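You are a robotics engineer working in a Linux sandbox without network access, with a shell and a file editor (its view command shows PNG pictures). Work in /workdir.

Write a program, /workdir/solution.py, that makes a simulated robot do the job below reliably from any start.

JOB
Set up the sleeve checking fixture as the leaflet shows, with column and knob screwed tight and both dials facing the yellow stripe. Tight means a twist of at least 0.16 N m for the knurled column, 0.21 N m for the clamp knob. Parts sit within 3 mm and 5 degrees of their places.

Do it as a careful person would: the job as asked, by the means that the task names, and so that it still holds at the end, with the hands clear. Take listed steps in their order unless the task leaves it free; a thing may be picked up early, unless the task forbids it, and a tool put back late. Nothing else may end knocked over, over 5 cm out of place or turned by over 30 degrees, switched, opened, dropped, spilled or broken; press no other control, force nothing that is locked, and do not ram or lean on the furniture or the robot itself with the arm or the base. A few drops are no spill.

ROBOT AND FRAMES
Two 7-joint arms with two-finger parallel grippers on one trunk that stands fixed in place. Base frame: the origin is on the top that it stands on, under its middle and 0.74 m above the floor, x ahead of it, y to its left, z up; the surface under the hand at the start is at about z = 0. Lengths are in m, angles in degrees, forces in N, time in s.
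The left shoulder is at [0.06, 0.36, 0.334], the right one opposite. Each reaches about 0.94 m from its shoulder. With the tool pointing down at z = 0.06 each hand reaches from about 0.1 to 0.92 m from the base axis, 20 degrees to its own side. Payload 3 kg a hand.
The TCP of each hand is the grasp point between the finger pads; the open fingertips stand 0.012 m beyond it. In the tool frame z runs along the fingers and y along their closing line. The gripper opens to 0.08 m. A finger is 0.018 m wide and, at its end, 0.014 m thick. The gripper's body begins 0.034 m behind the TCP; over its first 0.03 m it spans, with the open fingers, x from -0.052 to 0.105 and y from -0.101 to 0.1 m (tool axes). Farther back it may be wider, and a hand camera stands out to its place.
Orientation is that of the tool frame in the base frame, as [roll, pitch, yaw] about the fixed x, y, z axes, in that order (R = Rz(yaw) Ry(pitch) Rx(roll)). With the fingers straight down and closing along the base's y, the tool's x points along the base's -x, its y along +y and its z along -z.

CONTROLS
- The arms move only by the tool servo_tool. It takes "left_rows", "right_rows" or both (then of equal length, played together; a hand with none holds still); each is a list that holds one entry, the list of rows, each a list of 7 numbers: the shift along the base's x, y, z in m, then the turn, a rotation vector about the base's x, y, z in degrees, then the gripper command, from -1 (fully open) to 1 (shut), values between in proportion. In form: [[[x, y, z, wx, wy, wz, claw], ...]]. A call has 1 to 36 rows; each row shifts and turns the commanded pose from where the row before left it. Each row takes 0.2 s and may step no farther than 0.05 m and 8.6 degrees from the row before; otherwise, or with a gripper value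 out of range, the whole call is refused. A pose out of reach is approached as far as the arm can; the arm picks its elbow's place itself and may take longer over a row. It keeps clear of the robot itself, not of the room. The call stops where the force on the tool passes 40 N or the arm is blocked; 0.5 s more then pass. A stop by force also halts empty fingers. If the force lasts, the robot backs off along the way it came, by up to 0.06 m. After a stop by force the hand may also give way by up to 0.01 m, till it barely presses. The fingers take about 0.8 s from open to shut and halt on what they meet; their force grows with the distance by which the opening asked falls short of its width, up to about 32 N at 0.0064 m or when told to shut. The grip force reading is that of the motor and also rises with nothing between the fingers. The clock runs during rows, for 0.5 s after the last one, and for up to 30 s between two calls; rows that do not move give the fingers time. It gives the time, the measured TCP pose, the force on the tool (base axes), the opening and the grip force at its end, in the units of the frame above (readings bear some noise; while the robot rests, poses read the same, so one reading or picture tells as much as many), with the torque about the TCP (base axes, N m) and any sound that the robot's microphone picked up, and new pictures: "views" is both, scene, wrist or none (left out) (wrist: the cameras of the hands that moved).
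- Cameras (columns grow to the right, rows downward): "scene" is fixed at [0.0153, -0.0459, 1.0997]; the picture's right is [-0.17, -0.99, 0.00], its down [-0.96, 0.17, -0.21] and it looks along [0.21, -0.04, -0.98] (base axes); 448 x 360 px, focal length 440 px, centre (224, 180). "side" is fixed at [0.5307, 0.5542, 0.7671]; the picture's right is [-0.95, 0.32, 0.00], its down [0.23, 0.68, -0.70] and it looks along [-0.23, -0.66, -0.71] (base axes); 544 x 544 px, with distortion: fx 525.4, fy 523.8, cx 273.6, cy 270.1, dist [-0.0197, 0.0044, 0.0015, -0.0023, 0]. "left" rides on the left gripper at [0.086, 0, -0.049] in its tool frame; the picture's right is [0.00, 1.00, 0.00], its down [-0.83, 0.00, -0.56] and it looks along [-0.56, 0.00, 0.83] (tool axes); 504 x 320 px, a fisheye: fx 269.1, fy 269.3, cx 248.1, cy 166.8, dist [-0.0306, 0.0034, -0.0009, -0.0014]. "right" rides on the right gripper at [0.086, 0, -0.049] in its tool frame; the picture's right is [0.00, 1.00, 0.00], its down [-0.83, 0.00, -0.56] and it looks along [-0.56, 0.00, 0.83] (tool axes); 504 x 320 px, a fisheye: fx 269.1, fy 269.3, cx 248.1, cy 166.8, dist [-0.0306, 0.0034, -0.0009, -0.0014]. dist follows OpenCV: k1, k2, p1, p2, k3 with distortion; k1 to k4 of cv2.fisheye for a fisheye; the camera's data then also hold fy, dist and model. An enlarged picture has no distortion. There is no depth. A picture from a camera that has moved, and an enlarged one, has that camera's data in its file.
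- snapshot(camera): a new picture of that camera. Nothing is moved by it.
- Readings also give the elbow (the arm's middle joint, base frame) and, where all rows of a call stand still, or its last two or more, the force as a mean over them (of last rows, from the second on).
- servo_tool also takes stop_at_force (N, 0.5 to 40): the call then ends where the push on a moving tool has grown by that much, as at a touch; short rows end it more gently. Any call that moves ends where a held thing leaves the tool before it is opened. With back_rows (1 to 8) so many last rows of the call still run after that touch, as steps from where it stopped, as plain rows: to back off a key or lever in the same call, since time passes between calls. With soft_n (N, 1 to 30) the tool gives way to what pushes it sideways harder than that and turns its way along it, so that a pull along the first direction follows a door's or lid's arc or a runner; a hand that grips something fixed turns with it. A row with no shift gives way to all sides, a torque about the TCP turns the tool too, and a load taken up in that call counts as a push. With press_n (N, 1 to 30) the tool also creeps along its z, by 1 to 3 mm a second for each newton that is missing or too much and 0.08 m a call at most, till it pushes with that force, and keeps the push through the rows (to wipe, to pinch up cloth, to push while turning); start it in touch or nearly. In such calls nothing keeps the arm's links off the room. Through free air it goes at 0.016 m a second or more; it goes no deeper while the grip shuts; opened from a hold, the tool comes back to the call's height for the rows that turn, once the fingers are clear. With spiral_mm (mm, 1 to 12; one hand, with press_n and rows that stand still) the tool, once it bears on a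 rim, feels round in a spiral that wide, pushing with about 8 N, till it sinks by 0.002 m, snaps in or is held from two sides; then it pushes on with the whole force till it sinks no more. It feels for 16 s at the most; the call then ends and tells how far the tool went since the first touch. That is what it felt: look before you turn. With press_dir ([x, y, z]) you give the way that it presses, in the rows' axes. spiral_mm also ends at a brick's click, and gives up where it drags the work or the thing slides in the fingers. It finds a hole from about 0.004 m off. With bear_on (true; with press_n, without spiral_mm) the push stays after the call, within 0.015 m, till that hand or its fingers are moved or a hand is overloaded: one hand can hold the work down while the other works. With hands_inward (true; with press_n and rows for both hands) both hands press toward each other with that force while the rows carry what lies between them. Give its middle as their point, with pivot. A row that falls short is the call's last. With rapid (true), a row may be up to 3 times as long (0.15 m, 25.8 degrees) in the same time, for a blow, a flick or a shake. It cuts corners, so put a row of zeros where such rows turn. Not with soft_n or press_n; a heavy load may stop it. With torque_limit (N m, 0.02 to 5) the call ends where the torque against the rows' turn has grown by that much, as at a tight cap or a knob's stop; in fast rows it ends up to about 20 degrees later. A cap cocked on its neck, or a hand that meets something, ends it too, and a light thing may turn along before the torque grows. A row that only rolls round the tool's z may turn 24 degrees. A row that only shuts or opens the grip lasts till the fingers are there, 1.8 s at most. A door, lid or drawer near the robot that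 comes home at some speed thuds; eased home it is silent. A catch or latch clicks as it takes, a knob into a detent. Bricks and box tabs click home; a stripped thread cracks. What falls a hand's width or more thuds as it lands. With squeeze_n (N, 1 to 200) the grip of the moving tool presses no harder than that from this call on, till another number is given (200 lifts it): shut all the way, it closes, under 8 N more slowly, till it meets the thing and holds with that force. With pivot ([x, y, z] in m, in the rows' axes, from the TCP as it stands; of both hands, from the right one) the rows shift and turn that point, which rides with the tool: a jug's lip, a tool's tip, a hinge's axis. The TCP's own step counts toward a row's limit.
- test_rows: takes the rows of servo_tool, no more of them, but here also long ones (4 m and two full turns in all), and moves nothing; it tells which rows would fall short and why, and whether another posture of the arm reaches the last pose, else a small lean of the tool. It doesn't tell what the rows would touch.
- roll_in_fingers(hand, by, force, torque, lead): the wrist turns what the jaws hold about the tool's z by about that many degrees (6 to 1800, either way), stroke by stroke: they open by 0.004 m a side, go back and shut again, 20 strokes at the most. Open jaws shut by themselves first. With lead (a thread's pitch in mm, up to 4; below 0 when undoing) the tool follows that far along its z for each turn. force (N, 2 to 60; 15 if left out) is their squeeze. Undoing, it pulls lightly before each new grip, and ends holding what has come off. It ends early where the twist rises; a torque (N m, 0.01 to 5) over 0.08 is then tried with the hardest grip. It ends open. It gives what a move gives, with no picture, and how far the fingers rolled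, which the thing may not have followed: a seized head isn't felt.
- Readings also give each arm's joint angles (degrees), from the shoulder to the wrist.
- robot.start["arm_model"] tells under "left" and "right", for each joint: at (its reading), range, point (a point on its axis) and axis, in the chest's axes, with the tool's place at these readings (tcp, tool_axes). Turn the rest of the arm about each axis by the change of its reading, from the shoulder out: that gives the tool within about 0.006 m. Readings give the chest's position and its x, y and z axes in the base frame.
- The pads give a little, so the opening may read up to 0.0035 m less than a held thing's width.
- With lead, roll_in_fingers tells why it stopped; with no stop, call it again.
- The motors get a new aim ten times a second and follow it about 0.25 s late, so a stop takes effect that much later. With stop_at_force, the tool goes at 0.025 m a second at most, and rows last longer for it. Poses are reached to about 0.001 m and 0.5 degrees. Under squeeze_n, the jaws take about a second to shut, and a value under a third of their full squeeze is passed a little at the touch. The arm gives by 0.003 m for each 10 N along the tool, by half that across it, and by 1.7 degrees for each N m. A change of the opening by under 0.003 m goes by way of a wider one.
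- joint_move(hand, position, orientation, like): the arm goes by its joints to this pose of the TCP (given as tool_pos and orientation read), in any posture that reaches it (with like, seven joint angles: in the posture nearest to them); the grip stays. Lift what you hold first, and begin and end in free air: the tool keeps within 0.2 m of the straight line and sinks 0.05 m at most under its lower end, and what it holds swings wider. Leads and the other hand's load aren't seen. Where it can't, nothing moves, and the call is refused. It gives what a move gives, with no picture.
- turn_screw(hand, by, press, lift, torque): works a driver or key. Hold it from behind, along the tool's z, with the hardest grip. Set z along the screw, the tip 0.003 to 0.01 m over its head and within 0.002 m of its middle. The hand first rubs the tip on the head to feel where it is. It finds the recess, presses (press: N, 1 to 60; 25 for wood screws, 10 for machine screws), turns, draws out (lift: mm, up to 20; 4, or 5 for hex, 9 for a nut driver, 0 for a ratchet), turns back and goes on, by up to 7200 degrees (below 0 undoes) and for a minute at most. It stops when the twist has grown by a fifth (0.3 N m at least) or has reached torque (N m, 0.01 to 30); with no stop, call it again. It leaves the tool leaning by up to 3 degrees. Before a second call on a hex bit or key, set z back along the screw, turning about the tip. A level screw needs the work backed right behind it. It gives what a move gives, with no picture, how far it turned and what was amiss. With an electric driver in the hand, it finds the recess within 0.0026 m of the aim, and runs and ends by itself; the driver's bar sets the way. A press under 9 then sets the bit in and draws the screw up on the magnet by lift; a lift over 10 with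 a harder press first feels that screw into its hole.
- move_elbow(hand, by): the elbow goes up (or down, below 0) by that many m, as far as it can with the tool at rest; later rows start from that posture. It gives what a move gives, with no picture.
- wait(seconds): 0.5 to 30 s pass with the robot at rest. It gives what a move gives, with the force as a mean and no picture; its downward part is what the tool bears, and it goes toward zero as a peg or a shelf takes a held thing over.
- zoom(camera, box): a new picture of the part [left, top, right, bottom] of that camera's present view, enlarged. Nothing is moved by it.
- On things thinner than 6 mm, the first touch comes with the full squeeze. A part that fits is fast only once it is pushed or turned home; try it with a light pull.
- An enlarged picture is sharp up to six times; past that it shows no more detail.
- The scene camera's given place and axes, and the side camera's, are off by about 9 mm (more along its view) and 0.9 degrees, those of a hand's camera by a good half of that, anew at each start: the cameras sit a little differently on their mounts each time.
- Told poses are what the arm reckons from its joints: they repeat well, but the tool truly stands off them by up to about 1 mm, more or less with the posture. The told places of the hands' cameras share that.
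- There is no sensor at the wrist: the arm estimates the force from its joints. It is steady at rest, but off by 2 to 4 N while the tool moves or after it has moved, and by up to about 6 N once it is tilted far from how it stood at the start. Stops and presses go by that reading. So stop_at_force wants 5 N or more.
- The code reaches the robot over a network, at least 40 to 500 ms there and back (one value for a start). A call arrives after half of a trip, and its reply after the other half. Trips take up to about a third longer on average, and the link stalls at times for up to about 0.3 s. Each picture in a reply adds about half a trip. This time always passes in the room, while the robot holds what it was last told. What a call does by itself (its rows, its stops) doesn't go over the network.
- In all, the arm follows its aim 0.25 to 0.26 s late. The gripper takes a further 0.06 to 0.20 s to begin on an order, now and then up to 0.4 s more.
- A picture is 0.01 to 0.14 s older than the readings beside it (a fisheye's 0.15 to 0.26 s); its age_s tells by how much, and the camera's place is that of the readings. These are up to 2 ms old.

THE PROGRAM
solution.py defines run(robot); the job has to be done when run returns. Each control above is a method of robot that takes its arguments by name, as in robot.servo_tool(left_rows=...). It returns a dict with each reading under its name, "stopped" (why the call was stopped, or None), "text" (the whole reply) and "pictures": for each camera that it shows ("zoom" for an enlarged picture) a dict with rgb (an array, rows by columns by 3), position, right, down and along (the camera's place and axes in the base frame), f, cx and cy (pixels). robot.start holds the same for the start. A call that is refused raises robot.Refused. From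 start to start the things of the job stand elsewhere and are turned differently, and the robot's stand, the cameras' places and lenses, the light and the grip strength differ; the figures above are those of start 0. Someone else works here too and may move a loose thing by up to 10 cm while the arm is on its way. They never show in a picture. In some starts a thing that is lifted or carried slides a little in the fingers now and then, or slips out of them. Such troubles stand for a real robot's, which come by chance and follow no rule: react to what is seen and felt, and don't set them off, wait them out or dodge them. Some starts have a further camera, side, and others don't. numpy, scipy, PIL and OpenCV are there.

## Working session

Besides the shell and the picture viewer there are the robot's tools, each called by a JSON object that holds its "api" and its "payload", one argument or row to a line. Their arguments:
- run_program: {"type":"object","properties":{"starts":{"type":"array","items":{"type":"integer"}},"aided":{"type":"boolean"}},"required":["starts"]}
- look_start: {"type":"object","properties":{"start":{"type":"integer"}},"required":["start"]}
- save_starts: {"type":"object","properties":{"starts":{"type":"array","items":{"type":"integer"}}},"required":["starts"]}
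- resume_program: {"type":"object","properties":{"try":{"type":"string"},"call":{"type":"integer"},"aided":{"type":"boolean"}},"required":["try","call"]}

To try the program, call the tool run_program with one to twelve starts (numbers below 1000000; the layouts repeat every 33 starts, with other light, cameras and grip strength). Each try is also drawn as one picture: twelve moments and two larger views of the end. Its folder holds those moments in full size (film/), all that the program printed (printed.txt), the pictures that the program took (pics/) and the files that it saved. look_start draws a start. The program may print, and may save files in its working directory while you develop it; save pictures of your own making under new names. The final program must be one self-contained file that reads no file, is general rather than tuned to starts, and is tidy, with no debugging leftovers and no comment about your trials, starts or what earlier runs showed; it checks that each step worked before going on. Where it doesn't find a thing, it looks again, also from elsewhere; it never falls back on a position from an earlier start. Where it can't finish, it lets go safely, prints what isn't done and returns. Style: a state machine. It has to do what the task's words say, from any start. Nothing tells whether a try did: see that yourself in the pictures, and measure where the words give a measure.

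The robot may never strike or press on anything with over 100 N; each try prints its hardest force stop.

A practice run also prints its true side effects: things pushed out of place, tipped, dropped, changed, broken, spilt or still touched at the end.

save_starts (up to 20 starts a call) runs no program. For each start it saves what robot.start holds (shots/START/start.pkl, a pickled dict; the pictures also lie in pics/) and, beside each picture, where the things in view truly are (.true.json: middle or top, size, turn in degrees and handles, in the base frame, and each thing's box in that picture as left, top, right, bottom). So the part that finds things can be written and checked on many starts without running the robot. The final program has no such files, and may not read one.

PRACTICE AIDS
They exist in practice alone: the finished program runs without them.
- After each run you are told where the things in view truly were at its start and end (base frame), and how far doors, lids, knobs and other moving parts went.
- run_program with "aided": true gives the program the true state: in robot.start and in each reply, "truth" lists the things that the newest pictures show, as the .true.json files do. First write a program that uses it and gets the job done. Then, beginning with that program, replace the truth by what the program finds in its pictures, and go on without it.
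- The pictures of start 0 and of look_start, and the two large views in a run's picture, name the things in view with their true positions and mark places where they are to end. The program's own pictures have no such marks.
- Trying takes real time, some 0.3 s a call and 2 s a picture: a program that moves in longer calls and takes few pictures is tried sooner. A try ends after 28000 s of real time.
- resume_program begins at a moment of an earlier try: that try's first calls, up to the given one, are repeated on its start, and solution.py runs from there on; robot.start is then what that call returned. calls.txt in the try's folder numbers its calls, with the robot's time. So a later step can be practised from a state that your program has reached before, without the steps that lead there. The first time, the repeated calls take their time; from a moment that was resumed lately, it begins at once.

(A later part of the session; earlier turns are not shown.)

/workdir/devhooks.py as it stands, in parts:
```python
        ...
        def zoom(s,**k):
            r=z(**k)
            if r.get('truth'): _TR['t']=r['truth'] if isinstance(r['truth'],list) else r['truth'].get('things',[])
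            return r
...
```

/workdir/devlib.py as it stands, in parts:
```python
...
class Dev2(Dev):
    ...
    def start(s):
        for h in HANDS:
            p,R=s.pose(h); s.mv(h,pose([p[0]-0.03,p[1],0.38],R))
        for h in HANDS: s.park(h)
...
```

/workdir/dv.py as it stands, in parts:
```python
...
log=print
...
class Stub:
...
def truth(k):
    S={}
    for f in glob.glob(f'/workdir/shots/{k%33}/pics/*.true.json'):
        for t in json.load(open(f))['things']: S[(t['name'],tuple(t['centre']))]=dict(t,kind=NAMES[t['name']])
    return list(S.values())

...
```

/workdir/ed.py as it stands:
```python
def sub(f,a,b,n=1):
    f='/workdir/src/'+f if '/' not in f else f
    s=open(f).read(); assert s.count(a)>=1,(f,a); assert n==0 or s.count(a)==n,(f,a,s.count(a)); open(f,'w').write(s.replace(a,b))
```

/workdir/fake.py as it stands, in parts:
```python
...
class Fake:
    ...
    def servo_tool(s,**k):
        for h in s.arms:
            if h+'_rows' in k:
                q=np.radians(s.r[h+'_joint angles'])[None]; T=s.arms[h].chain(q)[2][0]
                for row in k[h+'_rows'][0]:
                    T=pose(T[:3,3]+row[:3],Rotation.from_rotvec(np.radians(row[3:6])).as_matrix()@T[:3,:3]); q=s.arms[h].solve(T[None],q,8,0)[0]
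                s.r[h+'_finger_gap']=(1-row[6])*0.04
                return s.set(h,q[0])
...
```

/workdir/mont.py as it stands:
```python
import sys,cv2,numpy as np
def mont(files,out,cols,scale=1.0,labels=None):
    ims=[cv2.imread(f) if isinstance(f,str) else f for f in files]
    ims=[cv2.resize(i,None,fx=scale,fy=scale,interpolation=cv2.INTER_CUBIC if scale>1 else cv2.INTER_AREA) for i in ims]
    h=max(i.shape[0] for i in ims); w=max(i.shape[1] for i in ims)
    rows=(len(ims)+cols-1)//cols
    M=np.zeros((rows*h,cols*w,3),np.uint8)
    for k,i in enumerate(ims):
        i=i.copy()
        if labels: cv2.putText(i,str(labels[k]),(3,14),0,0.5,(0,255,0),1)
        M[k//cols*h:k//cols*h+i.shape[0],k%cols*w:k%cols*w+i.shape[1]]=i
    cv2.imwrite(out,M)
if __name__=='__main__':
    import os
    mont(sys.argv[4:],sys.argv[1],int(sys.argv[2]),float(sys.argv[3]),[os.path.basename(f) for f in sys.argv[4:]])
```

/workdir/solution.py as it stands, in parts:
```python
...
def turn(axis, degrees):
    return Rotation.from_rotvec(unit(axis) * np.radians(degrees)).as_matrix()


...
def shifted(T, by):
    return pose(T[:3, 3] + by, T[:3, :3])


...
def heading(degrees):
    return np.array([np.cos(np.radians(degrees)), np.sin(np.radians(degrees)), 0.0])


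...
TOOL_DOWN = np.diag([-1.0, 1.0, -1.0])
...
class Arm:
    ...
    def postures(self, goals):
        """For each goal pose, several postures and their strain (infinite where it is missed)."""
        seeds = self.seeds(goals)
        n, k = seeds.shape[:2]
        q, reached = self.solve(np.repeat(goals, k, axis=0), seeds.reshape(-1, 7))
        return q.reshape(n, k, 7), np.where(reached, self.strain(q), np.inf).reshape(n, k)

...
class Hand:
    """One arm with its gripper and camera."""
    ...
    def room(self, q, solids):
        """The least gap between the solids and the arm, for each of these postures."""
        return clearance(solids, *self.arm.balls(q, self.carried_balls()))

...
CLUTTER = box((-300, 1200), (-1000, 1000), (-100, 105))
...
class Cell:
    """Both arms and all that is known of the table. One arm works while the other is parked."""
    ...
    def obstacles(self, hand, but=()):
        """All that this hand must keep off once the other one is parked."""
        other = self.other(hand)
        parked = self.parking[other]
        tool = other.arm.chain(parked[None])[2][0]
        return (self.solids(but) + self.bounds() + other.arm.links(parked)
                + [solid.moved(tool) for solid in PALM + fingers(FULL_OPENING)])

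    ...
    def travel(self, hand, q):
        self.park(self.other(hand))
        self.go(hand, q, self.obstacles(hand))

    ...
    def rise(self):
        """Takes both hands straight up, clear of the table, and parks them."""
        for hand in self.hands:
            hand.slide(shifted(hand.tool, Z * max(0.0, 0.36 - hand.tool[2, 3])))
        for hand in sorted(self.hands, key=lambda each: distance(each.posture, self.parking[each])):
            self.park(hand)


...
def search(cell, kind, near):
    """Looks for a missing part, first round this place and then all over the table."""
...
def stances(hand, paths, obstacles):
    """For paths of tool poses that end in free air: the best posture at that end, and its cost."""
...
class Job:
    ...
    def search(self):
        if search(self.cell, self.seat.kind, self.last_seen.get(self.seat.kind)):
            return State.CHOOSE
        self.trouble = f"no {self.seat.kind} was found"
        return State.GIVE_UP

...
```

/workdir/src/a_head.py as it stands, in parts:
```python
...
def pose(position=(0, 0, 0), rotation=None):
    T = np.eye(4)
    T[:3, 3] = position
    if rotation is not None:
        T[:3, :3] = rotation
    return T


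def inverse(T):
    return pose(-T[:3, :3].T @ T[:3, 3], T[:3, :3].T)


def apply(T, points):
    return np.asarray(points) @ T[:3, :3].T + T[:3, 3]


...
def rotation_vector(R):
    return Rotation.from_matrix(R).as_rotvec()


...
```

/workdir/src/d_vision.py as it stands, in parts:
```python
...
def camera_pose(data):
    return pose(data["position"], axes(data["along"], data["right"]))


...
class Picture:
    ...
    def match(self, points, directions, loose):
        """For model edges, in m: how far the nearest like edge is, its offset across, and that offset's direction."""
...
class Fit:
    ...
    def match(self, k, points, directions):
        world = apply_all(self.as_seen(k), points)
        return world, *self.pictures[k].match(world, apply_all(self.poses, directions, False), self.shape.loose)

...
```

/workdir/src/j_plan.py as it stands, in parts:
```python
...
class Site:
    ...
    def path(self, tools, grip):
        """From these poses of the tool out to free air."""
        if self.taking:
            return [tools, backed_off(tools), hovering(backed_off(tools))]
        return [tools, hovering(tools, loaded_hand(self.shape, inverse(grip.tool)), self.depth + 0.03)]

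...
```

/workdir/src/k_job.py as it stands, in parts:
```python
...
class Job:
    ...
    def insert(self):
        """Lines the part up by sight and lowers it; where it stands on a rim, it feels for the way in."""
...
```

```bash
cd /workdir && tail -22 runs/018_start4/trace.txt | head -14 | cut -c1-400
```

```text
712.1 right servo_tool {'sum': [-1.5, 4.1, -8.2, 0.1, 0.3, -0.2], 'n': 1, 'claw': 0.25} -> [0.1283, 0.2387, 0.0594] [-179.8, 29.8, -60.3] F [-0.8, -1.5, 1.1] [-0.19, -0.09, -0.12] gap 0.0299 q [43.9, 40.8, 36.1, 128.3, 1.6, -3.2, -52.5] 
714.1 right servo_tool {'stop_at_force': 10, 'sum': [-8.8, 15.6, -31.3, 0.1, 0.2, 0.4], 'n': 2, 'claw': 0.25} -> [0.1222, 0.2499, 0.0366] [179.7, 30.1, -60.0] F [-0.7, -0.9, 1.2] [-0.16, -0.05, -0.02] gap 0.0299 q [46.6, 45.1, 34.2, 124.7, 1.0, -3.9, -52.9] 
715.6 right servo_tool {'sum': [8.5, -15.1, 30.5, 0.0, -0.3, -0.1], 'n': 3, 'claw': 0.25} -> [0.1304, 0.2349, 0.0667] [-179.9, 30.2, -60.0] F [0.4, -0.9, -0.5] [-0.11, 0.17, -0.02] gap 0.0299 q [41.7, 40.1, 37.8, 129.3, 0.9, -2.8, -52.6] 
717.7 right servo_tool {'sum': [0.0, 0.0, 80.3, 0.0, 0.0, 0.0], 'n': 5, 'claw': 0.25} -> [0.1307, 0.2349, 0.1475] [-179.9, 30.1, -60.0] F [1.1, -1.1, -1.0] [-0.06, 0.05, -0.12] gap 0.0299 q [32.7, 29.5, 47.8, 132.1, 2.9, 5.6, -50.3] 
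720.5 right joint_move {'position': [0.239, 0.21, 0.258], 'orientation': [-165.0, 8.0, -47.0]} -> [0.2394, 0.2092, 0.2583] [-165.4, 8.2, -47.3] F [-0.3, -1.0, 0.5] [-0.07, -0.15, 0.01] gap 0.0299 q [60.2, 6.9, 12.4, 127.1, -3.5, 29.5, -56.7] 
721.9 right joint_move {'position': [0.195, 0.124, 0.202], 'orientation': [-180.0, 1.0, -60.0]} -> [0.1949, 0.1244, 0.2022] [-179.7, 0.9, -60.0] F [-0.6, -0.2, 2.2] [-0.03, -0.08, 0.13] gap 0.0299 q [60.8, 3.0, 13.6, 136.4, -0.4, 39.8, -45.3] 
723.5 right wait {'seconds': 0.5} -> [0.195, 0.1246, 0.2021] [-179.8, 0.8, -59.9] F [0.5, -0.1, 1.6] [-0.06, 0.04, 0.14] gap 0.0299 q [60.7, 3.2, 13.6, 136.2, -0.4, 40.0, -45.4] 
728.0 right joint_move {'position': [0.276, 0.255, 0.294], 'orientation': [180.0, -10.0, -0.0]} -> [0.2755, 0.2559, 0.2936] [179.8, -10.0, 0.1] F [0.0, -0.9, 1.6] [0.15, -0.09, 0.13] gap 0.0299 q [73.8, 18.4, -0.9, 100.4, -10.9, 58.8, -101.7] 
729.4 right wait {'seconds': 0.5} -> [0.2756, 0.2556, 0.2937] [-180.0, -10.0, -0.1] F [0.2, -0.9, 1.8] [0.16, -0.04, 0.15] gap 0.0299 q [73.8, 18.4, -0.9, 100.5, -10.9, 58.7, -101.5] 
733.2 right joint_move {'position': [0.242, 0.26, 0.19], 'orientation': [-166.0, 13.0, -37.0]} -> [0.2425, 0.2608, 0.1906] [-166.2, 12.9, -37.1] F [-1.1, -2.0, 1.1] [-0.01, -0.13, -0.06] gap 0.0299 q [53.6, 22.1, 19.8, 118.7, 0.8, 23.2, -71.1] 
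735.2 right joint_move {'position': [0.131, 0.234, 0.147], 'orientation': [180.0, 30.0, -60.0]} -> [0.1311, 0.2338, 0.1472] [-180.0, 30.2, -60.2] F [-0.5, -0.8, 1.4] [-0.25, -0.07, -0.13] gap 0.0299 q [33.1, 29.2, 47.7, 132.3, 5.2, 5.6, -52.1] 
736.3 right servo_tool {'sum': [0.0, 0.0, 0.0, 0.0, 0.0, 0.0], 'n': 1, 'claw': 0.25} -> [0.1306, 0.2337, 0.147] [179.9, 30.2, -60.0] F [0.0, -1.0, 0.0] [-0.19, 0.01, -0.11] gap 0.0299 q [33.0, 29.2, 47.8, 132.3, 5.2, 5.6, -52.3] 
740.5 right servo_tool {'stop_at_force': 14, 'sum': [0.3, 0.5, -79.9, -0.1, -0.2, -0.1], 'n': 3, 'claw': 0.25} -> [0.1308, 0.2346, 0.0669] [-179.7, 29.9, -59.8] F [0.0, -1.7, 0.9] [-0.11, -0.02, -0.05] gap 0.0299 q [42.2, 39.7, 37.5, 129.3, 1.7, -2.7, -53.2] 
742.0 right wait {'seconds': 0.5} -> [0.1309, 0.2346, 0.0671] [-179.7, 29.9, -59.8] F [0.1, -1.5, 0.7] [-0.12, -0.01, -0.06] gap 0.0299 q [42.2, 39.7, 37.4, 129.4, 1.7, -2.7, -53.2] 
```

```bash
cd /workdir && sed -n '/SCREW knob/,$p' runs/018_start0/log.txt | grep -v "^CHOOSE\|^PLAN\|^CARRY\|^CHECK\|^INSERT\|^EXAMINE\|^left_\|^right\|^RECOVER" | cut -c1-190 | head -75; python3 - <<'E'
import pickle
s=pickle.load(open('/workdir/shots/0/start.pkl','rb'))
print(s['arm_model']['left']['range'])
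E
```

```text
SCREW knob t=1019 real=557 cpu=109
    roll 1.6 None time_s: 1087.3
righ
    roll -2.1 None time_s: 1152.2
rig
      stop 1186.5 roll_in_fingers {'by': 1800, 'force': 15, 'torque': 0.3, 'lead': 1.5} the twist at the wrist rose to the torque asked for
    roll -3.0 the twist at the wrist rose to the torque asked for time_s: 1186.5
ri
    shift base [ 0.1 -0.1 -0.2] 0.33 112
    seated knob [-0.2 -0.2 -1.6] 0.7 0.6 [1.] [112] | truth err [-0.2 -0.1  8.3] tilt 0 yaw 116.0
  examine bush 0.78 [ 0.231 -0.071  0.01 ] -> [ 0.2313 -0.0709  0.0098] tilt 1 [113, 114] False | truth err [ 0.3  0.1 -0.2] tilt 0 yaw -106.0
TAKE bush t=1201 real=706 cpu=112
    plan left tilt 0 cost 2.2 open 8.0 to_seat True pad [ 0.   0.  25.1] leave [ 0.3402 -0.0529  0.1081]
    shift bush [0.2 0.1 0.1] 0.77 115
    closed 18.9 [ 1.  -0.6  0.5]
    hold bush [-0.3 -0.3  0.6] [-0.  -0.9 -0. ] 0.68 116 18.9
    hold bush [ 0.2 -0.3  0.1] [ 0.  -0.1 -0. ] 0.68 117 18.9
    shift bridge [ 1.1  0.3 -0.8] 0.5 117
    down 8.1 drop 0.0 True [ 1.  -0.2  0.4]
      stop 1243.8 servo_tool {'press_n': 10, 'spiral_mm': 4, 'press_dir': [0, 0, -1], 'sum': [0.0, 0.0, 0.0, 0.0, 0.0, 0.0], 'n': 1, 'claw': 1.0} stopped in row 1 (left hand): it sank and be
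    spiral -2.7 [-1.8 -1.6] stopped in row 1 (left hand): it sank and bears again, or is held from two sides; the commanded pose is now the measured one time_s: 1243.8
    shift base [ 0.1 -0.1 -0.1] 0.49 118
    seated bush [ 0.4 -0.2 -1.8] 0.4 0.51 [0.87] [118] | truth err [-0.6 -0.2 -0.7] tilt 0 yaw 134.0
  examine bush 0.82 [0.461 0.078 0.01 ] -> [0.4611 0.0779 0.0099] tilt 0 [119, 120] False | truth err [ 0.1 -0.1 -0.1] tilt 0 yaw -121.0
TAKE bush t=1256 real=745 cpu=115
    plan left tilt 0 cost 1.5 open 8.0 to_seat True pad [ 0.   0.  25.1] leave [ 0.3403 -0.1059  0.1081]
    shift bush [0.1 0.  0.1] 0.77 121
    closed 18.9 [-0.1 -1.2 -0.8]
    hold bush [ 0.2 -0.2  0.3] [-0.  -1.1 -0. ] 0.63 122 18.9
    hold bush [ 0.3  0.2 -0.3] [ 0. -0. -0.] 0.6 123 18.9
    shift bridge [ 0.7  0.3 -0.6] 0.47 123
    down 8.3 drop 0.0 True [ 1.9 -1.4 -0.7]
      stop 1290.0 servo_tool {'press_n': 10, 'spiral_mm': 4, 'press_dir': [0, 0, -1], 'sum': [0.0, 0.0, 0.0, 0.0, 0.0, 0.0], 'n': 1, 'claw': 1.0} stopped in row 1 (left hand): it sank and be
    spiral -2.7 [-0.9 -1.7] stopped in row 1 (left hand): it sank and bears again, or is held from two sides; the commanded pose is now the measured one time_s: 1290.0
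    shift base [ 0.1 -0.1 -0.1] 0.63 124
    seated bush [ 0.3  0.  -1.4] 0.3 0.46 [0.89] [124] | truth err [ 0.1 -0.3 -0.7] tilt 0 yaw 120.0
  examine dial 0.6 [ 0.196 -0.143  0.009] -> [ 0.1954 -0.1428  0.0081] tilt 90 [125, 126] False | truth err [-0.6  1.2 -0.9] tilt 90 yaw 12.0
TAKE dial t=1303 real=782 cpu=119
    plan left tilt 80 cost 12.1 open 8.0 to_seat True pad [-63.    0.   17.6] leave [ 0.3447 -0.0574  0.1311]
    shift dial [ 0.2  0.1 -0.3] 0.59 127
    closed 42.8 [ 1.1 -1.  -0.6]
    hold dial [-0.1  0.5  0.6] [-0.   1.1  0.3] 0.56 128 42.8
    hold dial [-1.  -0.1  0.3] [-0.1 -0.2  0.1] 0.58 129 42.8
    shift bush [ 0.5 -0.4 -0.1] 0.6 129
    down -1.1 drop 0.0 False [ 1.7 -1.9 -5. ]
    shift base [ 0.2 -0.  -0.1] 0.51 130
    seated dial [ 0.6 -0.4 -2.6] 0.4 0.53 [0.85] [130] | truth err [-0.4  0.8  0.7] tilt 0 yaw -134.0
    shift base [ 0.2 -0.1 -0.1] 0.5 131
    seated dial [ 0.7 -0.5 -2.8] 0.3 0.58 [1.71] [130, 131] | truth err [-0.4  0.8  0.7] tilt 0 yaw -134.0
  examine dial 0.66 [ 0.341 -0.053  0.111] -> [ 0.3414 -0.0534  0.1088] tilt 0 [132, 133] True | truth err [ 0.4  0.6 -1.2] tilt 0 yaw -134.0
 candidate dial 0.51 [ 0.411 -0.085  0.036] | truth err [ 69.9 -30.7 -74.3] tilt 0 yaw -134.0
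  examine dial 0.21 [ 0.411 -0.085  0.036] -> [ 0.3665 -0.0662  0.0491] tilt 36 [135, 136] True | truth err [ 25.5 -12.2 -60.9] tilt 0 yaw -134.0
 candidate dial 0.31 [ 0.44  -0.107  0.038] | truth err [ 99.2 -52.9 -72.4] tilt 0 yaw -134.0
  examine dial 0.01 [ 0.44  -0.107  0.038] -> [ 0.4387 -0.1103  0.0632] tilt 109 [137, 138] False | truth err [ 97.7 -56.3 -46.8] tilt 0 yaw -134.0
  examine dial 0.54 [ 0.406 -0.555  0.009] -> [ 0.4062 -0.5552  0.0072] tilt 90 [139, 140] False | truth err [ 1.2 -1.2 -1.8] tilt 90 yaw -85.0
TAKE dial t=1388 real=845 cpu=128
    plan right tilt -52 cost 12.2 open 8.0 to_seat True pad [46.4  0.  45.9] leave [ 0.3455 -0.0475  0.1308]
    shift dial [0.5 0.5 0.2] 0.54 141
    closed 42.8 [0.1 0.9 0.5]
    hold dial [-0.5 -0.   0.6] [ 0.1  1.4 -0.2] 0.64 142 42.8
      stop 1420.9 servo_tool {'stop_at_force': 14, 'sum': [-0.7, -0.2, -27.0, 0.2, 0.1, 0.2], 'n': 1, 'claw': 1.0} stopped in row 1 (right hand): the force on the tool changed by as much as 
   !! INSERT the right hand was held up: stopped in row 1 (right hand): the force on the tool changed by as much as was asked; the commanded pose now lies on the row's line, as far along as 
    hold dial [ 0.8  0.1 -6.9] [ 0.  21.2  1.5] 0.52 143 42.8
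    hold dial [ 0.9  0.1 -1.2] [0.  1.7 0.4] 0.61 144 42.8
SET_DOWN dial t=1433 real=881 cpu=129
  examine dial 0.57 [ 0.16  -0.     0.009] -> [0.16   0.0003 0.0072] tilt 90 [145, 146] False | truth err [-1.   1.3 -1.8] tilt 90 yaw 60.0
TAKE dial t=1456 real=895 cpu=131
    plan left tilt -52 cost 10.9 open 8.0 to_seat True pad [46.4  0.  45.9] leave [ 0.3455 -0.0582  0.1308]
    shift dial [ 0.  -0.2  0.1] 0.53 147
    closed 42.8 [ 0.8 -1.5 -1.9]
      exc left servo_tool the dial slipped out of the fingers
   !! TAKE the dial slipped out of the fingers
SEARCH dial t=1483 real=908 cpu=131
 candidate dial 0.55 [0.157 0.002 0.01 ] | truth err [-1.7  1.2  0.7] tilt 90 yaw 103.0
  examine dial 0.54 [0.157 0.002 0.01 ] -> [0.1581 0.001  0.0056] tilt 86 [149, 150] False | truth err [-0.9  0.  -3.4] tilt 90 yaw 103.0
[[-164.0, 164.0], [-99.0, 99.0], [-164.0, 164.0], [6.0, 174.0], [-164.0, 164.0], [-33.0, 179.0], [-209.0, 119.0]]
```

View /workdir/runs/018_start0/film.png

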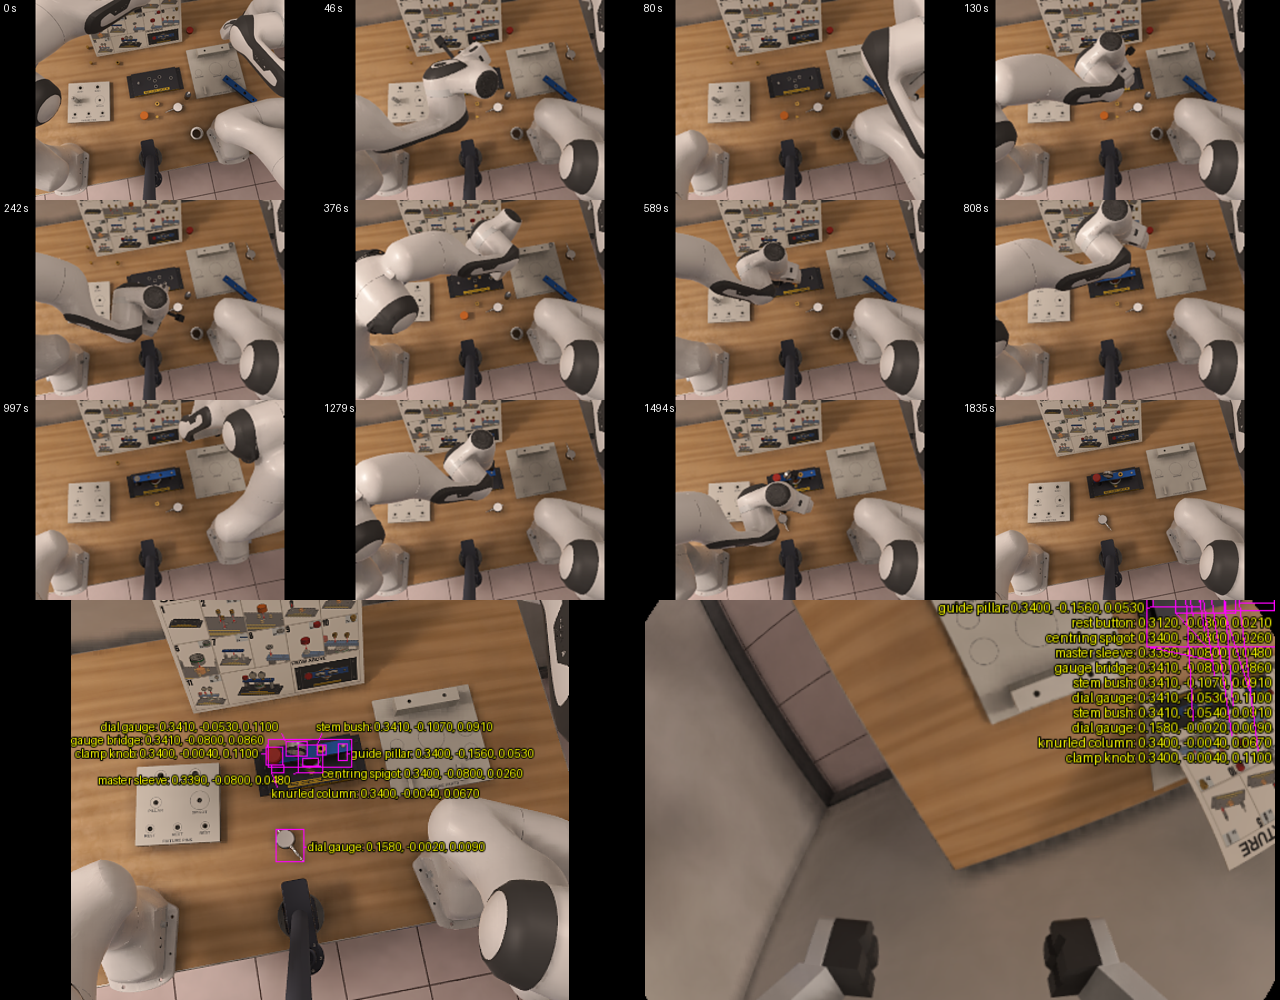

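```bash
cd /workdir && cat > tmp/v2.py <<'E'
import sys; sys.path.insert(0,'/workdir')
from dv import *
seen={}
for t in truth(0)+truth(12):
    if t.get('tilt',0)==0 or t['kind']=='dial': seen[t['kind']]=t.get('size')
print(seen)
d='runs/018_start0'
L=pickle.load(open(d+'/piclog.pkl','rb')); fs=sorted(glob.glob(d+'/pics/*zoom.png'),key=lambda f:int(os.path.basename(f).split('_')[0]))
holds={}
import re
for line in open(d+'/log.txt'):
    m=re.match(r'\s+hold (\w+) \[(.*?)\] \[(.*?)\] (\S+) (\d+)',line)
    if m: holds[int(m[5])]=(m[1],m[2],m[3])
for i,(f,l) in enumerate(zip(fs,L)):
    if i in holds and i-1 not in holds and i<150:
        c=json.load(open(f[:-3]+'json')); r=l['readings']; h=l['hand']
        T=pose(r[h+'_tool_pos'],Rotation.from_euler('xyz',r[h+'_orientation'],degrees=True).as_matrix())
        print(i,h,holds[i],((apply(inverse(T),c['position'])-[.086,0,-.049])*1e3).round(1), 'yaw',round(r[h+'_orientation'][2]))
E
timeout 100 python3 tmp/v2.py; grep -n "held up: None" -B1 runs/018_start0/log.txt | head -3 | cut -c1-200; tail -32 runs/018_start0/trace.txt | grep -n "stop_at_force" | cut -c1-330
```

```text
{'button': [0.014, 0.014, 0.024], 'spigot': [0.037, 0.037, 0.034], 'pillar': [0.02, 0.02, 0.088], 'sleeve': [0.056, 0.056, 0.03], 'washer': [0.026, 0.026, 0.008], 'bush': [0.02, 0.02, 0.02], 'dial': [0.044, 0.018, 0.092], 'column': [0.026, 0.026, 0.089], 'knob': [0.033, 0.033, 0.019], 'leaflet': [0.42, 0.193, 0.265], 'parts board': [0.24, 0.244, 0.048], 'bridge': [0.184, 0.028, 0.012], 'pin block': [0.19, 0.184, 0.019]}
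38 left ('button', ' 0.8 -0.9 -0.4', '-0.  -0.2  0. ') [-0.3 -0.8 -0.1] yaw -30
44 left ('button', '-0.3  0.6 -0.1', '0.1 0.1 0. ') [-0.   0.8 -0.1] yaw -180
50 left ('button', '-0.3 -1.   1.1', ' 0.1  1.1 -0.1') [-0.4 -1.   0.2] yaw -60
56 left ('spigot', '-0.3  0.6  0.1', '-0.1 -0.1  0. ') [-0.1  0.8 -0.3] yaw 180
62 left ('column', ' 1.9  0.5 -0.2', ' 0.3 -2.1  0. ') [0.6 0.7 0. ] yaw 120
68 right ('pillar', '0.  0.4 1.1', ' 0.  -1.9 -0. ') [-0.5  0.3 -0.2] yaw 30
74 right ('sleeve', '-0.9 -0.5 -0.5', '0.  1.5 0. ') [ 0.5 -0.5 -0. ] yaw 180
80 left ('bridge', '-0.9  0.3  3.5', ' 0.  -4.3 -0.1') [0.9 0.4 0.2] yaw 90
87 left ('bridge', '0.9 0.1 1.2', '-0.   0.  -0.2') [ 1.   0.1 -0.1] yaw 90
94 left ('bridge', '-0.1  0.3 -1. ', ' 0.  -0.3 -0. ') [ 0.6  0.4 -0.3] yaw 90
100 right ('washer', '-1.8  0.3  0.1', ' 0.  -0.5  0. ') [-0.7  0.3 -0.4] yaw 30
106 right ('knob', '-1.   0.9  0.7', '-0.  -0.4  0. ') [ 0.3  0.8 -0.3] yaw -60
110 right ('knob', '-2.4  0.1  1.9', ' 0.  -0.7  0. ') [-0.7 -0.  -0.2] yaw 30
116 left ('bush', '-0.3 -0.3  0.6', '-0.  -0.9 -0. ') [ 0.7 -0.1 -0.2] yaw 45
122 left ('bush', ' 0.2 -0.2  0.3', '-0.  -1.1 -0. ') [ 1.  -0.1 -0.2] yaw 75
128 left ('dial', '-0.1  0.5  0.6', '-0.   1.1  0.3') [0.4 0.9 0.7] yaw 135
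142 right ('dial', '-0.5 -0.   0.6', ' 0.1  1.4 -0.2') [-0.7  0.   0.7] yaw 45
507-INSERT dial t=1737 real=1063 cpu=143
508:   !! INSERT the left hand was held up: None
--
11:1785.3 left servo_tool {'stop_at_force': 14, 'sum': [0.4, 0.5, -99.4, -0.0, 0.1, -0.2], 'n': 4, 'claw': -0.5} -> [0.1944, 0.0391, 0.0487] [-179.9, -45.0, -129.9] F [-0.5, -2.0, -0.9] [-0.01, 0.04, 0.13] gap 0.0595 q [50.8, 13.7, 3.4, 157.0, 94.8, 42.6, 12.9] 
14:1789.7 left servo_tool {'stop_at_force': 10, 'sum': [-16.0, -19.4, -25.1, -0.1, -0.5, -0.1], 'n': 2, 'claw': -0.5} -> [0.1744, 0.0151, 0.0168] [180.0, -44.9, -129.3] F [0.0, -1.6, -1.4] [0.02, -0.04, 0.0] gap 0.0595 q [53.2, 21.6, 6.2, 152.5, 103.9, 41.0, 7.6] 
21:1806.5 left servo_tool {'stop_at_force': 14, 'sum': [0.4, -1.0, -22.8, 0.3, -0.0, -0.3], 'n': 1, 'claw': 1.0} -> [0.3455, -0.0599, 0.1825] [-179.2, 39.0, -44.4] F [-2.6, 1.5, 12.1] [0.19, 0.22, 0.28] gap 0.0428 q [50.7, 27.3, 3.5, 102.0, 3.8, 89.4, -171.7] 
26:1823.2 left servo_tool {'stop_at_force': 14, 'sum': [0.1, 0.1, -141.1, -0.1, 0.1, -0.5], 'n': 5, 'claw': 1.0} -> [0.1797, 0.0115, 0.0413] [179.8, -47.2, -148.8] F [0.7, -2.8, -2.7] [0.14, 0.16, -0.03] gap 0.0428 q [55.2, 19.3, 0.8, 149.5, 76.8, 48.5, 15.2] 
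27:1825.6 left servo_tool {'stop_at_force': 6, 'sum': [0.0, -0.1, -17.9, -0.2, 0.2, 0.1], 'n': 9, 'claw': 1.0} -> [0.1794, 0.0117, 0.0225] [179.3, -47.7, -148.5] F [1.6, -2.3, -1.4] [0.16, 0.18, -0.09] gap 0.0428 q [54.7, 23.3, 1.2, 147.6, 78.2, 48.4, 12.8] 
```

```bash
cd /workdir && cat > tmp/v3.py <<'E'
import sys; sys.path.insert(0,'/workdir')
from dv import *
for k in range(0,33,3):
    s=Stub(k).start; out=[]
    for h in ('left','right'):
        T=pose(s[h+'_tool_pos'],Rotation.from_euler('xyz',s[h+'_orientation'],degrees=True).as_matrix()); c=s['pictures'][h]
        M=inverse(T)@camera_pose(c); out.append(((M[:3,3]*1e3).round(1).tolist(),np.degrees(rotation_vector(M[:3,:3])).round(1).tolist(),round(c['f'])))
    print(k,out)
E
timeout 100 python3 tmp/v3.py; grep "roll_in" runs/018_start0/trace.txt | cut -c1-250; sed -n '/^    roll 5.0/,/stop 588/p' runs/018_start0/log.txt | tail -3 | cut -c1-200; grep -n "^1237\|^124[0-9]" runs/018_start0/trace.txt | cut -c1-200
```

```text
0 [([85.6, 0.8, -49.2], [-26.8, -26.8, 87.0], 269), ([86.4, -0.4, -49.3], [-26.8, -26.9, 87.1], 269)]
3 [([86.0, 0.9, -49.3], [-26.9, -26.9, 87.0], 269), ([86.6, -0.7, -49.2], [-26.8, -26.9, 87.1], 269)]
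6 [([87.1, 0.1, -49.4], [-26.8, -26.8, 87.1], 269), ([85.2, -0.5, -49.5], [-26.8, -26.8, 87.2], 269)]
9 [([85.3, 1.2, -49.7], [-26.7, -26.9, 87.1], 269), ([86.8, -0.9, -49.7], [-26.8, -26.9, 87.1], 269)]
12 [([85.1, -0.5, -49.2], [-26.8, -26.8, 87.1], 269), ([86.3, 0.8, -49.5], [-26.8, -26.8, 87.1], 269)]
15 [([85.2, -0.9, -49.2], [-26.9, -26.9, 87.1], 269), ([86.3, 0.7, -49.4], [-26.8, -26.9, 87.1], 269)]
18 [([85.9, 1.5, -49.5], [-26.9, -26.7, 87.1], 269), ([86.6, -0.7, -49.4], [-26.9, -26.7, 87.1], 269)]
21 [([86.9, 1.0, -49.2], [-26.8, -26.8, 87.1], 269), ([84.7, -0.8, -47.8], [-26.9, -26.8, 87.1], 269)]
24 [([86.1, 0.7, -49.4], [-26.8, -26.7, 87.0], 269), ([86.0, -1.0, -49.3], [-26.8, -26.7, 87.0], 269)]
27 [([86.7, 0.7, -49.2], [-26.8, -26.9, 87.0], 269), ([86.1, -0.8, -49.1], [-26.9, -26.9, 87.0], 269)]
30 [([86.9, -0.6, -49.3], [-26.9, -26.8, 87.1], 269), ([85.1, 0.3, -49.3], [-26.9, -26.8, 87.1], 269)]
539.2 left roll_in_fingers {'by': 1800, 'force': 15, 'torque': 0.24, 'lead': 1.5} -> [0.3405, -0.004, 0.0882] [178.5, 2.4, -100.9] F [0.6, -0.7, 0.1] [-0.07, 0.02, 0.0] gap 0.0403 q [-9.2, 27.5, 56.4, 140.2, -44.7, 35.1, -196.7] 
588.6 left roll_in_fingers {'by': 1800, 'force': 15, 'torque': 0.24, 'lead': 1.5} -> [0.3409, -0.0044, 0.0894] [-177.1, 1.8, -19.5] F [0.1, -0.7, -1.2] [-0.01, 0.01, -0.06] gap 0.04 q [2.3, 21.2, 46.2, 141.1, -33.9, 31.4, -122.4] the twist at the wri
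1087.3 right roll_in_fingers {'by': 1800, 'force': 15, 'torque': 0.3, 'lead': 1.5} -> [0.3401, -0.0039, 0.1199] [-179.9, 0.7, 129.1] F [0.8, 1.9, -0.1] [-0.15, -0.09, 0.15] gap 0.049 q [43.4, 7.7, 8.1, 146.4, -3.9, 26.3, 105.9] 
1152.2 right roll_in_fingers {'by': 1800, 'force': 15, 'torque': 0.3, 'lead': 1.5} -> [0.3399, -0.0038, 0.1162] [-179.8, 0.7, 138.4] F [-0.2, 2.0, 0.0] [-0.17, -0.12, 0.24] gap 0.049 q [39.3, 8.4, 12.0, 146.3, -5.6, 25.7, 97.8] 
1186.5 right roll_in_fingers {'by': 1800, 'force': 15, 'torque': 0.3, 'lead': 1.5} -> [0.34, -0.0038, 0.1153] [-179.5, 0.1, -109.6] F [1.1, 2.6, 0.2] [-0.19, 0.12, 0.36] gap 0.0499 q [25.1, 9.2, 25.3, 146.6, -10.2, 25.1, -11.1] the twist at the wrist
right_tool_pos: [0.3595, -0.4997, 0.4499]
right
      stop 588.6 roll_in_fingers {'by': 1800, 'force': 15, 'torque': 0.24, 'lead': 1.5} the twist at the wrist rose to the torque asked for
460:1237.2 left servo_tool {'sum': [1.4, 0.0, -2.4, 0.1, 0.0, -0.2], 'n': 1, 'claw': 1.0} -> [0.3418, -0.053, 0.123] [180.0, -1.0, 44.6] F [0.6, -0.6, 0.2] [-0.05, 0.09, 0.18] gap 0.0189 q [53.6, 13.0
462:1243.8 left servo_tool {'press_n': 10, 'spiral_mm': 4, 'press_dir': [0, 0, -1], 'sum': [0.0, 0.0, 0.0, 0.0, 0.0, 0.0], 'n': 1, 'claw': 1.0} -> [0.34, -0.0543, 0.1063] [-179.8, -1.1, 45.2] F [0.0, 
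463:1244.8 left servo_tool {'sum': [0.0, 0.0, 0.0, 0.0, 0.0, 0.0], 'n': 1, 'claw': 0.35} -> [0.34, -0.0543, 0.1063] [-179.8, -1.1, 45.2] F [0.1, -0.4, -0.2] [-0.06, -0.05, 0.1] gap 0.026 q [53.3, 15.4
464:1246.0 left servo_tool {'sum': [0.0, 0.0, 45.0, 0.0, 0.0, 0.0], 'n': 3, 'claw': 0.35} -> [0.3397, -0.0545, 0.1518] [-179.9, -1.0, 45.2] F [0.9, -0.5, -1.8] [0.07, 0.23, 0.06] gap 0.026 q [52.6, 9.
465:1247.6 left joint_move {'position': [0.395, 0.045, 0.23], 'orientation': [180.0, 4.0, 60.0]} -> [0.3956, 0.0446, 0.2301] [179.9, 3.6, 59.9] F [0.2, -2.5, -1.2] [0.16, 0.1, 0.03] gap 0.026 q [44.4,
466:1248.8 left wait {'seconds': 0.5} -> [0.3956, 0.0446, 0.23] [-180.0, 3.5, 59.9] F [0.3, -2.0, -1.3] [0.14, 0.13, 0.08] gap 0.026 q [44.4, -6.6, -2.0, 143.1, 4.7, 42.8, -81.2] 
```

```bash
cd /workdir
cat > exp.py <<'E'
def run(robot):
    c=Cell(robot); c.rise(); h=c.hands[1]
    out=open('out.txt','w')
    T=pose((0.1311,0.2338,0.1472),Rotation.from_euler('xyz',[180,30,-60],degrees=True).as_matrix())
    q,st=h.arm.postures(T[None]); c.travel(h,q[0,st.argmin()])
    r=robot.test_rows(right_rows=[[[0,0,-0.08,0,0,0,0.25],[-0.0103,0.0197,-0.0395,0,0,0,0.25]]])
    print({k:v for k,v in r.items() if k!='pictures'},file=out)
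    r=robot.test_rows(right_rows=[[[0,0.005,0,0,0,0,0.25]]*30])
    print(r['text'],file=out)
    r=robot.servo_tool(right_rows=[[[0,0.005,0,0,0,0,0.25]]*6])
    print(r['text'][-600:],r.keys(),file=out)
E
cat src/*.py exp.py | grep -v '#dev$' > solution.py
```

```text
(no output)
```

{"api": "run_program", "payload": {
  "starts": [4]
}}

```text
start 4: the program ran to its end; ended at 16 s after 9 calls; force stops 0; side effects: none; picture: runs/019_start4/film.png
truly, at the start (base frame, m): rest button middle [0.476, 0.204, 0.012], turned 136.0 degrees; rest button middle [0.45, 0.052, 0.012], turned -84.0 degrees; rest button middle [0.119, 0.254, 0.012], turned 59.0 degrees; centring spigot middle [0.477, -0.123, 0.017], turned -147.0 degrees; guide pillar middle [0.325, 0.183, 0.05], turned -98.0 degrees; master sleeve middle [0.543, -0.44, 0.015], turned -95.0 degrees; gauge bridge middle [0.185, -0.207, 0.01], turned -61.0 degrees; thick washer middle [0.315, -0.257, 0.01], turned 54.0 degrees; stem bush middle [0.492, 0.253, 0.01], turned -86.0 degrees; dial gauge middle [0.375, -0.405, 0.017], turned -161.0 degrees; stem bush middle [0.215, -0.019, 0.01], turned 169.0 degrees; dial gauge middle [0.272, -0.494, 0.017], turned 7.0 degrees; knurled column middle [0.173, -0.583, 0.045], turned 65.0 degrees; clamp knob middle [0.422, -0.311, 0.018], turned -71.0 degrees; fixture leaflet middle [0.614, -0.13, 0.133], turned -90.0 degrees; gauge parts board middle [0.327, -0.414, 0.024], turned -91.0 degrees
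truly, at the end (base frame, m): rest button middle [0.476, 0.204, 0.012], turned 136.0 degrees; rest button middle [0.45, 0.052, 0.012], turned -84.0 degrees; rest button middle [0.119, 0.254, 0.012], turned 59.0 degrees; centring spigot middle [0.477, -0.123, 0.017], turned -147.0 degrees; guide pillar middle [0.325, 0.183, 0.05], turned -98.0 degrees; master sleeve middle [0.543, -0.44, 0.015], turned -95.0 degrees; gauge bridge middle [0.185, -0.207, 0.01], turned -61.0 degrees; thick washer middle [0.315, -0.257, 0.01], turned 54.0 degrees; stem bush middle [0.492, 0.253, 0.01], turned -86.0 degrees; dial gauge middle [0.375, -0.405, 0.017], turned -161.0 degrees; stem bush middle [0.215, -0.019, 0.01], turned 169.0 degrees; dial gauge middle [0.272, -0.494, 0.017], turned 7.0 degrees; knurled column middle [0.173, -0.583, 0.045], turned 65.0 degrees; clamp knob middle [0.422, -0.311, 0.018], turned -71.0 degrees; pin block middle [0.313, 0.134, 0.01], turned -98.0 degrees
```

```bash
cd /workdir && cut -c1-1200 runs/019_start4/out.txt
```

```text
{'stopped': None, 'text': "right hand would fall short: row 2 (row 2: the arm would meet the robot's body; short by 0.008 m and 0.0 degrees; no clear posture reaches the last pose from here; it does with the tool turned by [5.0, 13.0, 5.0] degrees about the base axes)", 'right hand would fall short': "row 2 (row 2: the arm would meet the robot's body; short by 0.008 m and 0.0 degrees; no clear posture reaches the last pose from here; it does with the tool turned by [5.0, 13.0, 5.0] degrees about the base axes)"}
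right hand would fall short: row 7, 8, 9, 10, 11, 12, 13, 14, 15, 16, 17, 18, 19, 20, 21, 22, 23, 24, 25, 26, 27, 28, 29, 30 (row 7: the arm would meet the robot's body; short by 0.005 m and 0.0 degrees; no clear posture reaches the last pose from here)
9
left_gripper_force: 0.0
left_joint angles: [-24.9, -41.8, 0.0, 139.1, 0.0, 82.8, -0.1]
left_elbow: [-0.075, 0.297, 0.6249]
right_tool_pos: [0.1312, 0.2635, 0.1474]
right_orientation: [-179.9, 29.8, -59.8]
right_wrist_force: [-1.1, -1.7, -0.1]
right_wrist_torque: [-0.08, -0.2, -0.04]
right_finger_gap: 0.0303
right_gripper_force: 0.1
right_joint angles: [53.3, 26.6, 31.2, 124.5, 31.6, 10.8, -71.1]
right_elbow: [0.148, -0.1708, 0.5851]
right joints allow a turn about the tool's z of: [0.0, -10.0]
chest position: [-0.0, 0.0, 0.3339]
chest axes: [[1.0, 0.0, 0.0], [0.0, 1.0, 0.0], [0.0, 0.0, 1.0]] dict_keys(['stopped', 'text', 'time_s', 'left_tool_pos', 'left_orientation', 'left_wrist_force', 'left_wrist_torque', 'left_finger_gap', 'left_gripper_force', 'left_joint angles', 'left_elbow', 'right_tool_pos', 'right_orientation', 'right_wrist_force', 'right_wrist_torque', 'right_finger_gap', 'right_gripper_force', 'right_joint angles', 'right_elbow', "right joints allow a turn about the tool's z of", 'chest position', 'chest axes', 'pictures'])
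```

```bash
cd /workdir && cat > exp.py <<'E'
def run(robot):
    import pickle,re
    c=Cell(robot); c.rise(); res=[]
    rnd=np.random.default_rng(0)
    h=c.hands[1]
    for foot,angles,name in (((0.06,0.36),(-110,-20),'other'),((0.06,-0.36),(-100,100),'own'),((-0.01,0),(-90,60),'pole')):
      for rep in range(9):
        a=rnd.uniform(*angles); d=heading(a)
        for _ in range(60):
            R=turn(Z,rnd.uniform(0,360))@turn(Y,rnd.choice([0,0,20,35,-20,-35,-50,50]))@TOOL_DOWN
            P=np.r_[foot,0]+d*(0.31 if name!='pole' else 0.25)
            T=pose(P+0.22*Z,R); T2=pose(P-0.1*d+0.03*Z,R)
            q,cost=stances(h,[T2[None],pose(P+0.03*Z,R)[None],T[None]],[])
            if np.isfinite(cost[0]) and h.room(q,c.obstacles(h)+[CLUTTER])[0]>0.02: break
        else: continue
        try: c.travel(h,q[0])
        except Setback as e: continue
        for z in (0.02,0.06):
          for dd in (0,25,-25):
            d2=heading(a+dd)
            rows=[[0,0,z-0.22,0,0,0,0.25]]+[[*(-0.006*d2),0,0,0,0.25][:2]+[0,0,0,0,0.25]]*35
            r=robot.test_rows(right_rows=[rows]); m=re.search(r"\(row (\d+): (.*?);",r['text'])
            if m: res.append((name,shifted(h.tool,Z*(z-0.22)-0.006*d2*(int(m[1])-1.5)),int(m[1]),m[2],h.posture))
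    pickle.dump(res,open('res.pkl','wb'))
E
cat src/*.py exp.py | grep -v '#dev$' > solution.py
```

```text
(no output)
```

{"api": "run_program", "payload": {
  "starts": [4],
  "aided": true
}}

```text
start 4: the program ran to its end; ended at 180 s after 147 calls; force stops 0; side effects: none; picture: runs/020_start4/film.png
truly, at the start (base frame, m): rest button middle [0.476, 0.204, 0.012], turned 136.0 degrees; rest button middle [0.45, 0.052, 0.012], turned -84.0 degrees; rest button middle [0.119, 0.254, 0.012], turned 59.0 degrees; centring spigot middle [0.477, -0.123, 0.017], turned -147.0 degrees; guide pillar middle [0.325, 0.183, 0.05], turned -98.0 degrees; master sleeve middle [0.543, -0.44, 0.015], turned -95.0 degrees; gauge bridge middle [0.185, -0.207, 0.01], turned -61.0 degrees; thick washer middle [0.315, -0.257, 0.01], turned 54.0 degrees; stem bush middle [0.492, 0.253, 0.01], turned -86.0 degrees; dial gauge middle [0.375, -0.405, 0.017], turned -161.0 degrees; stem bush middle [0.215, -0.019, 0.01], turned 169.0 degrees; dial gauge middle [0.272, -0.494, 0.017], turned 7.0 degrees; knurled column middle [0.173, -0.583, 0.045], turned 65.0 degrees; clamp knob middle [0.422, -0.311, 0.018], turned -71.0 degrees; fixture leaflet middle [0.614, -0.13, 0.133], turned -90.0 degrees; gauge parts board middle [0.327, -0.414, 0.024], turned -91.0 degrees
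truly, at the end (base frame, m): rest button middle [0.476, 0.204, 0.012], turned 136.0 degrees; rest button middle [0.45, 0.052, 0.012], turned -84.0 degrees; rest button middle [0.119, 0.254, 0.012], turned 59.0 degrees; centring spigot middle [0.477, -0.123, 0.017], turned -147.0 degrees; guide pillar middle [0.325, 0.183, 0.05], turned -98.0 degrees; master sleeve middle [0.543, -0.44, 0.015], turned -95.0 degrees; gauge bridge middle [0.185, -0.207, 0.01], turned -61.0 degrees; thick washer middle [0.315, -0.257, 0.01], turned 54.0 degrees; stem bush middle [0.492, 0.253, 0.01], turned -86.0 degrees; dial gauge middle [0.375, -0.405, 0.017], turned -161.0 degrees; stem bush middle [0.215, -0.019, 0.01], turned 169.0 degrees; dial gauge middle [0.272, -0.494, 0.017], turned 7.0 degrees; knurled column middle [0.173, -0.583, 0.045], turned 65.0 degrees; clamp knob middle [0.422, -0.311, 0.018], turned -71.0 degrees; pin block middle [0.313, 0.134, 0.01], turned -98.0 degrees
```

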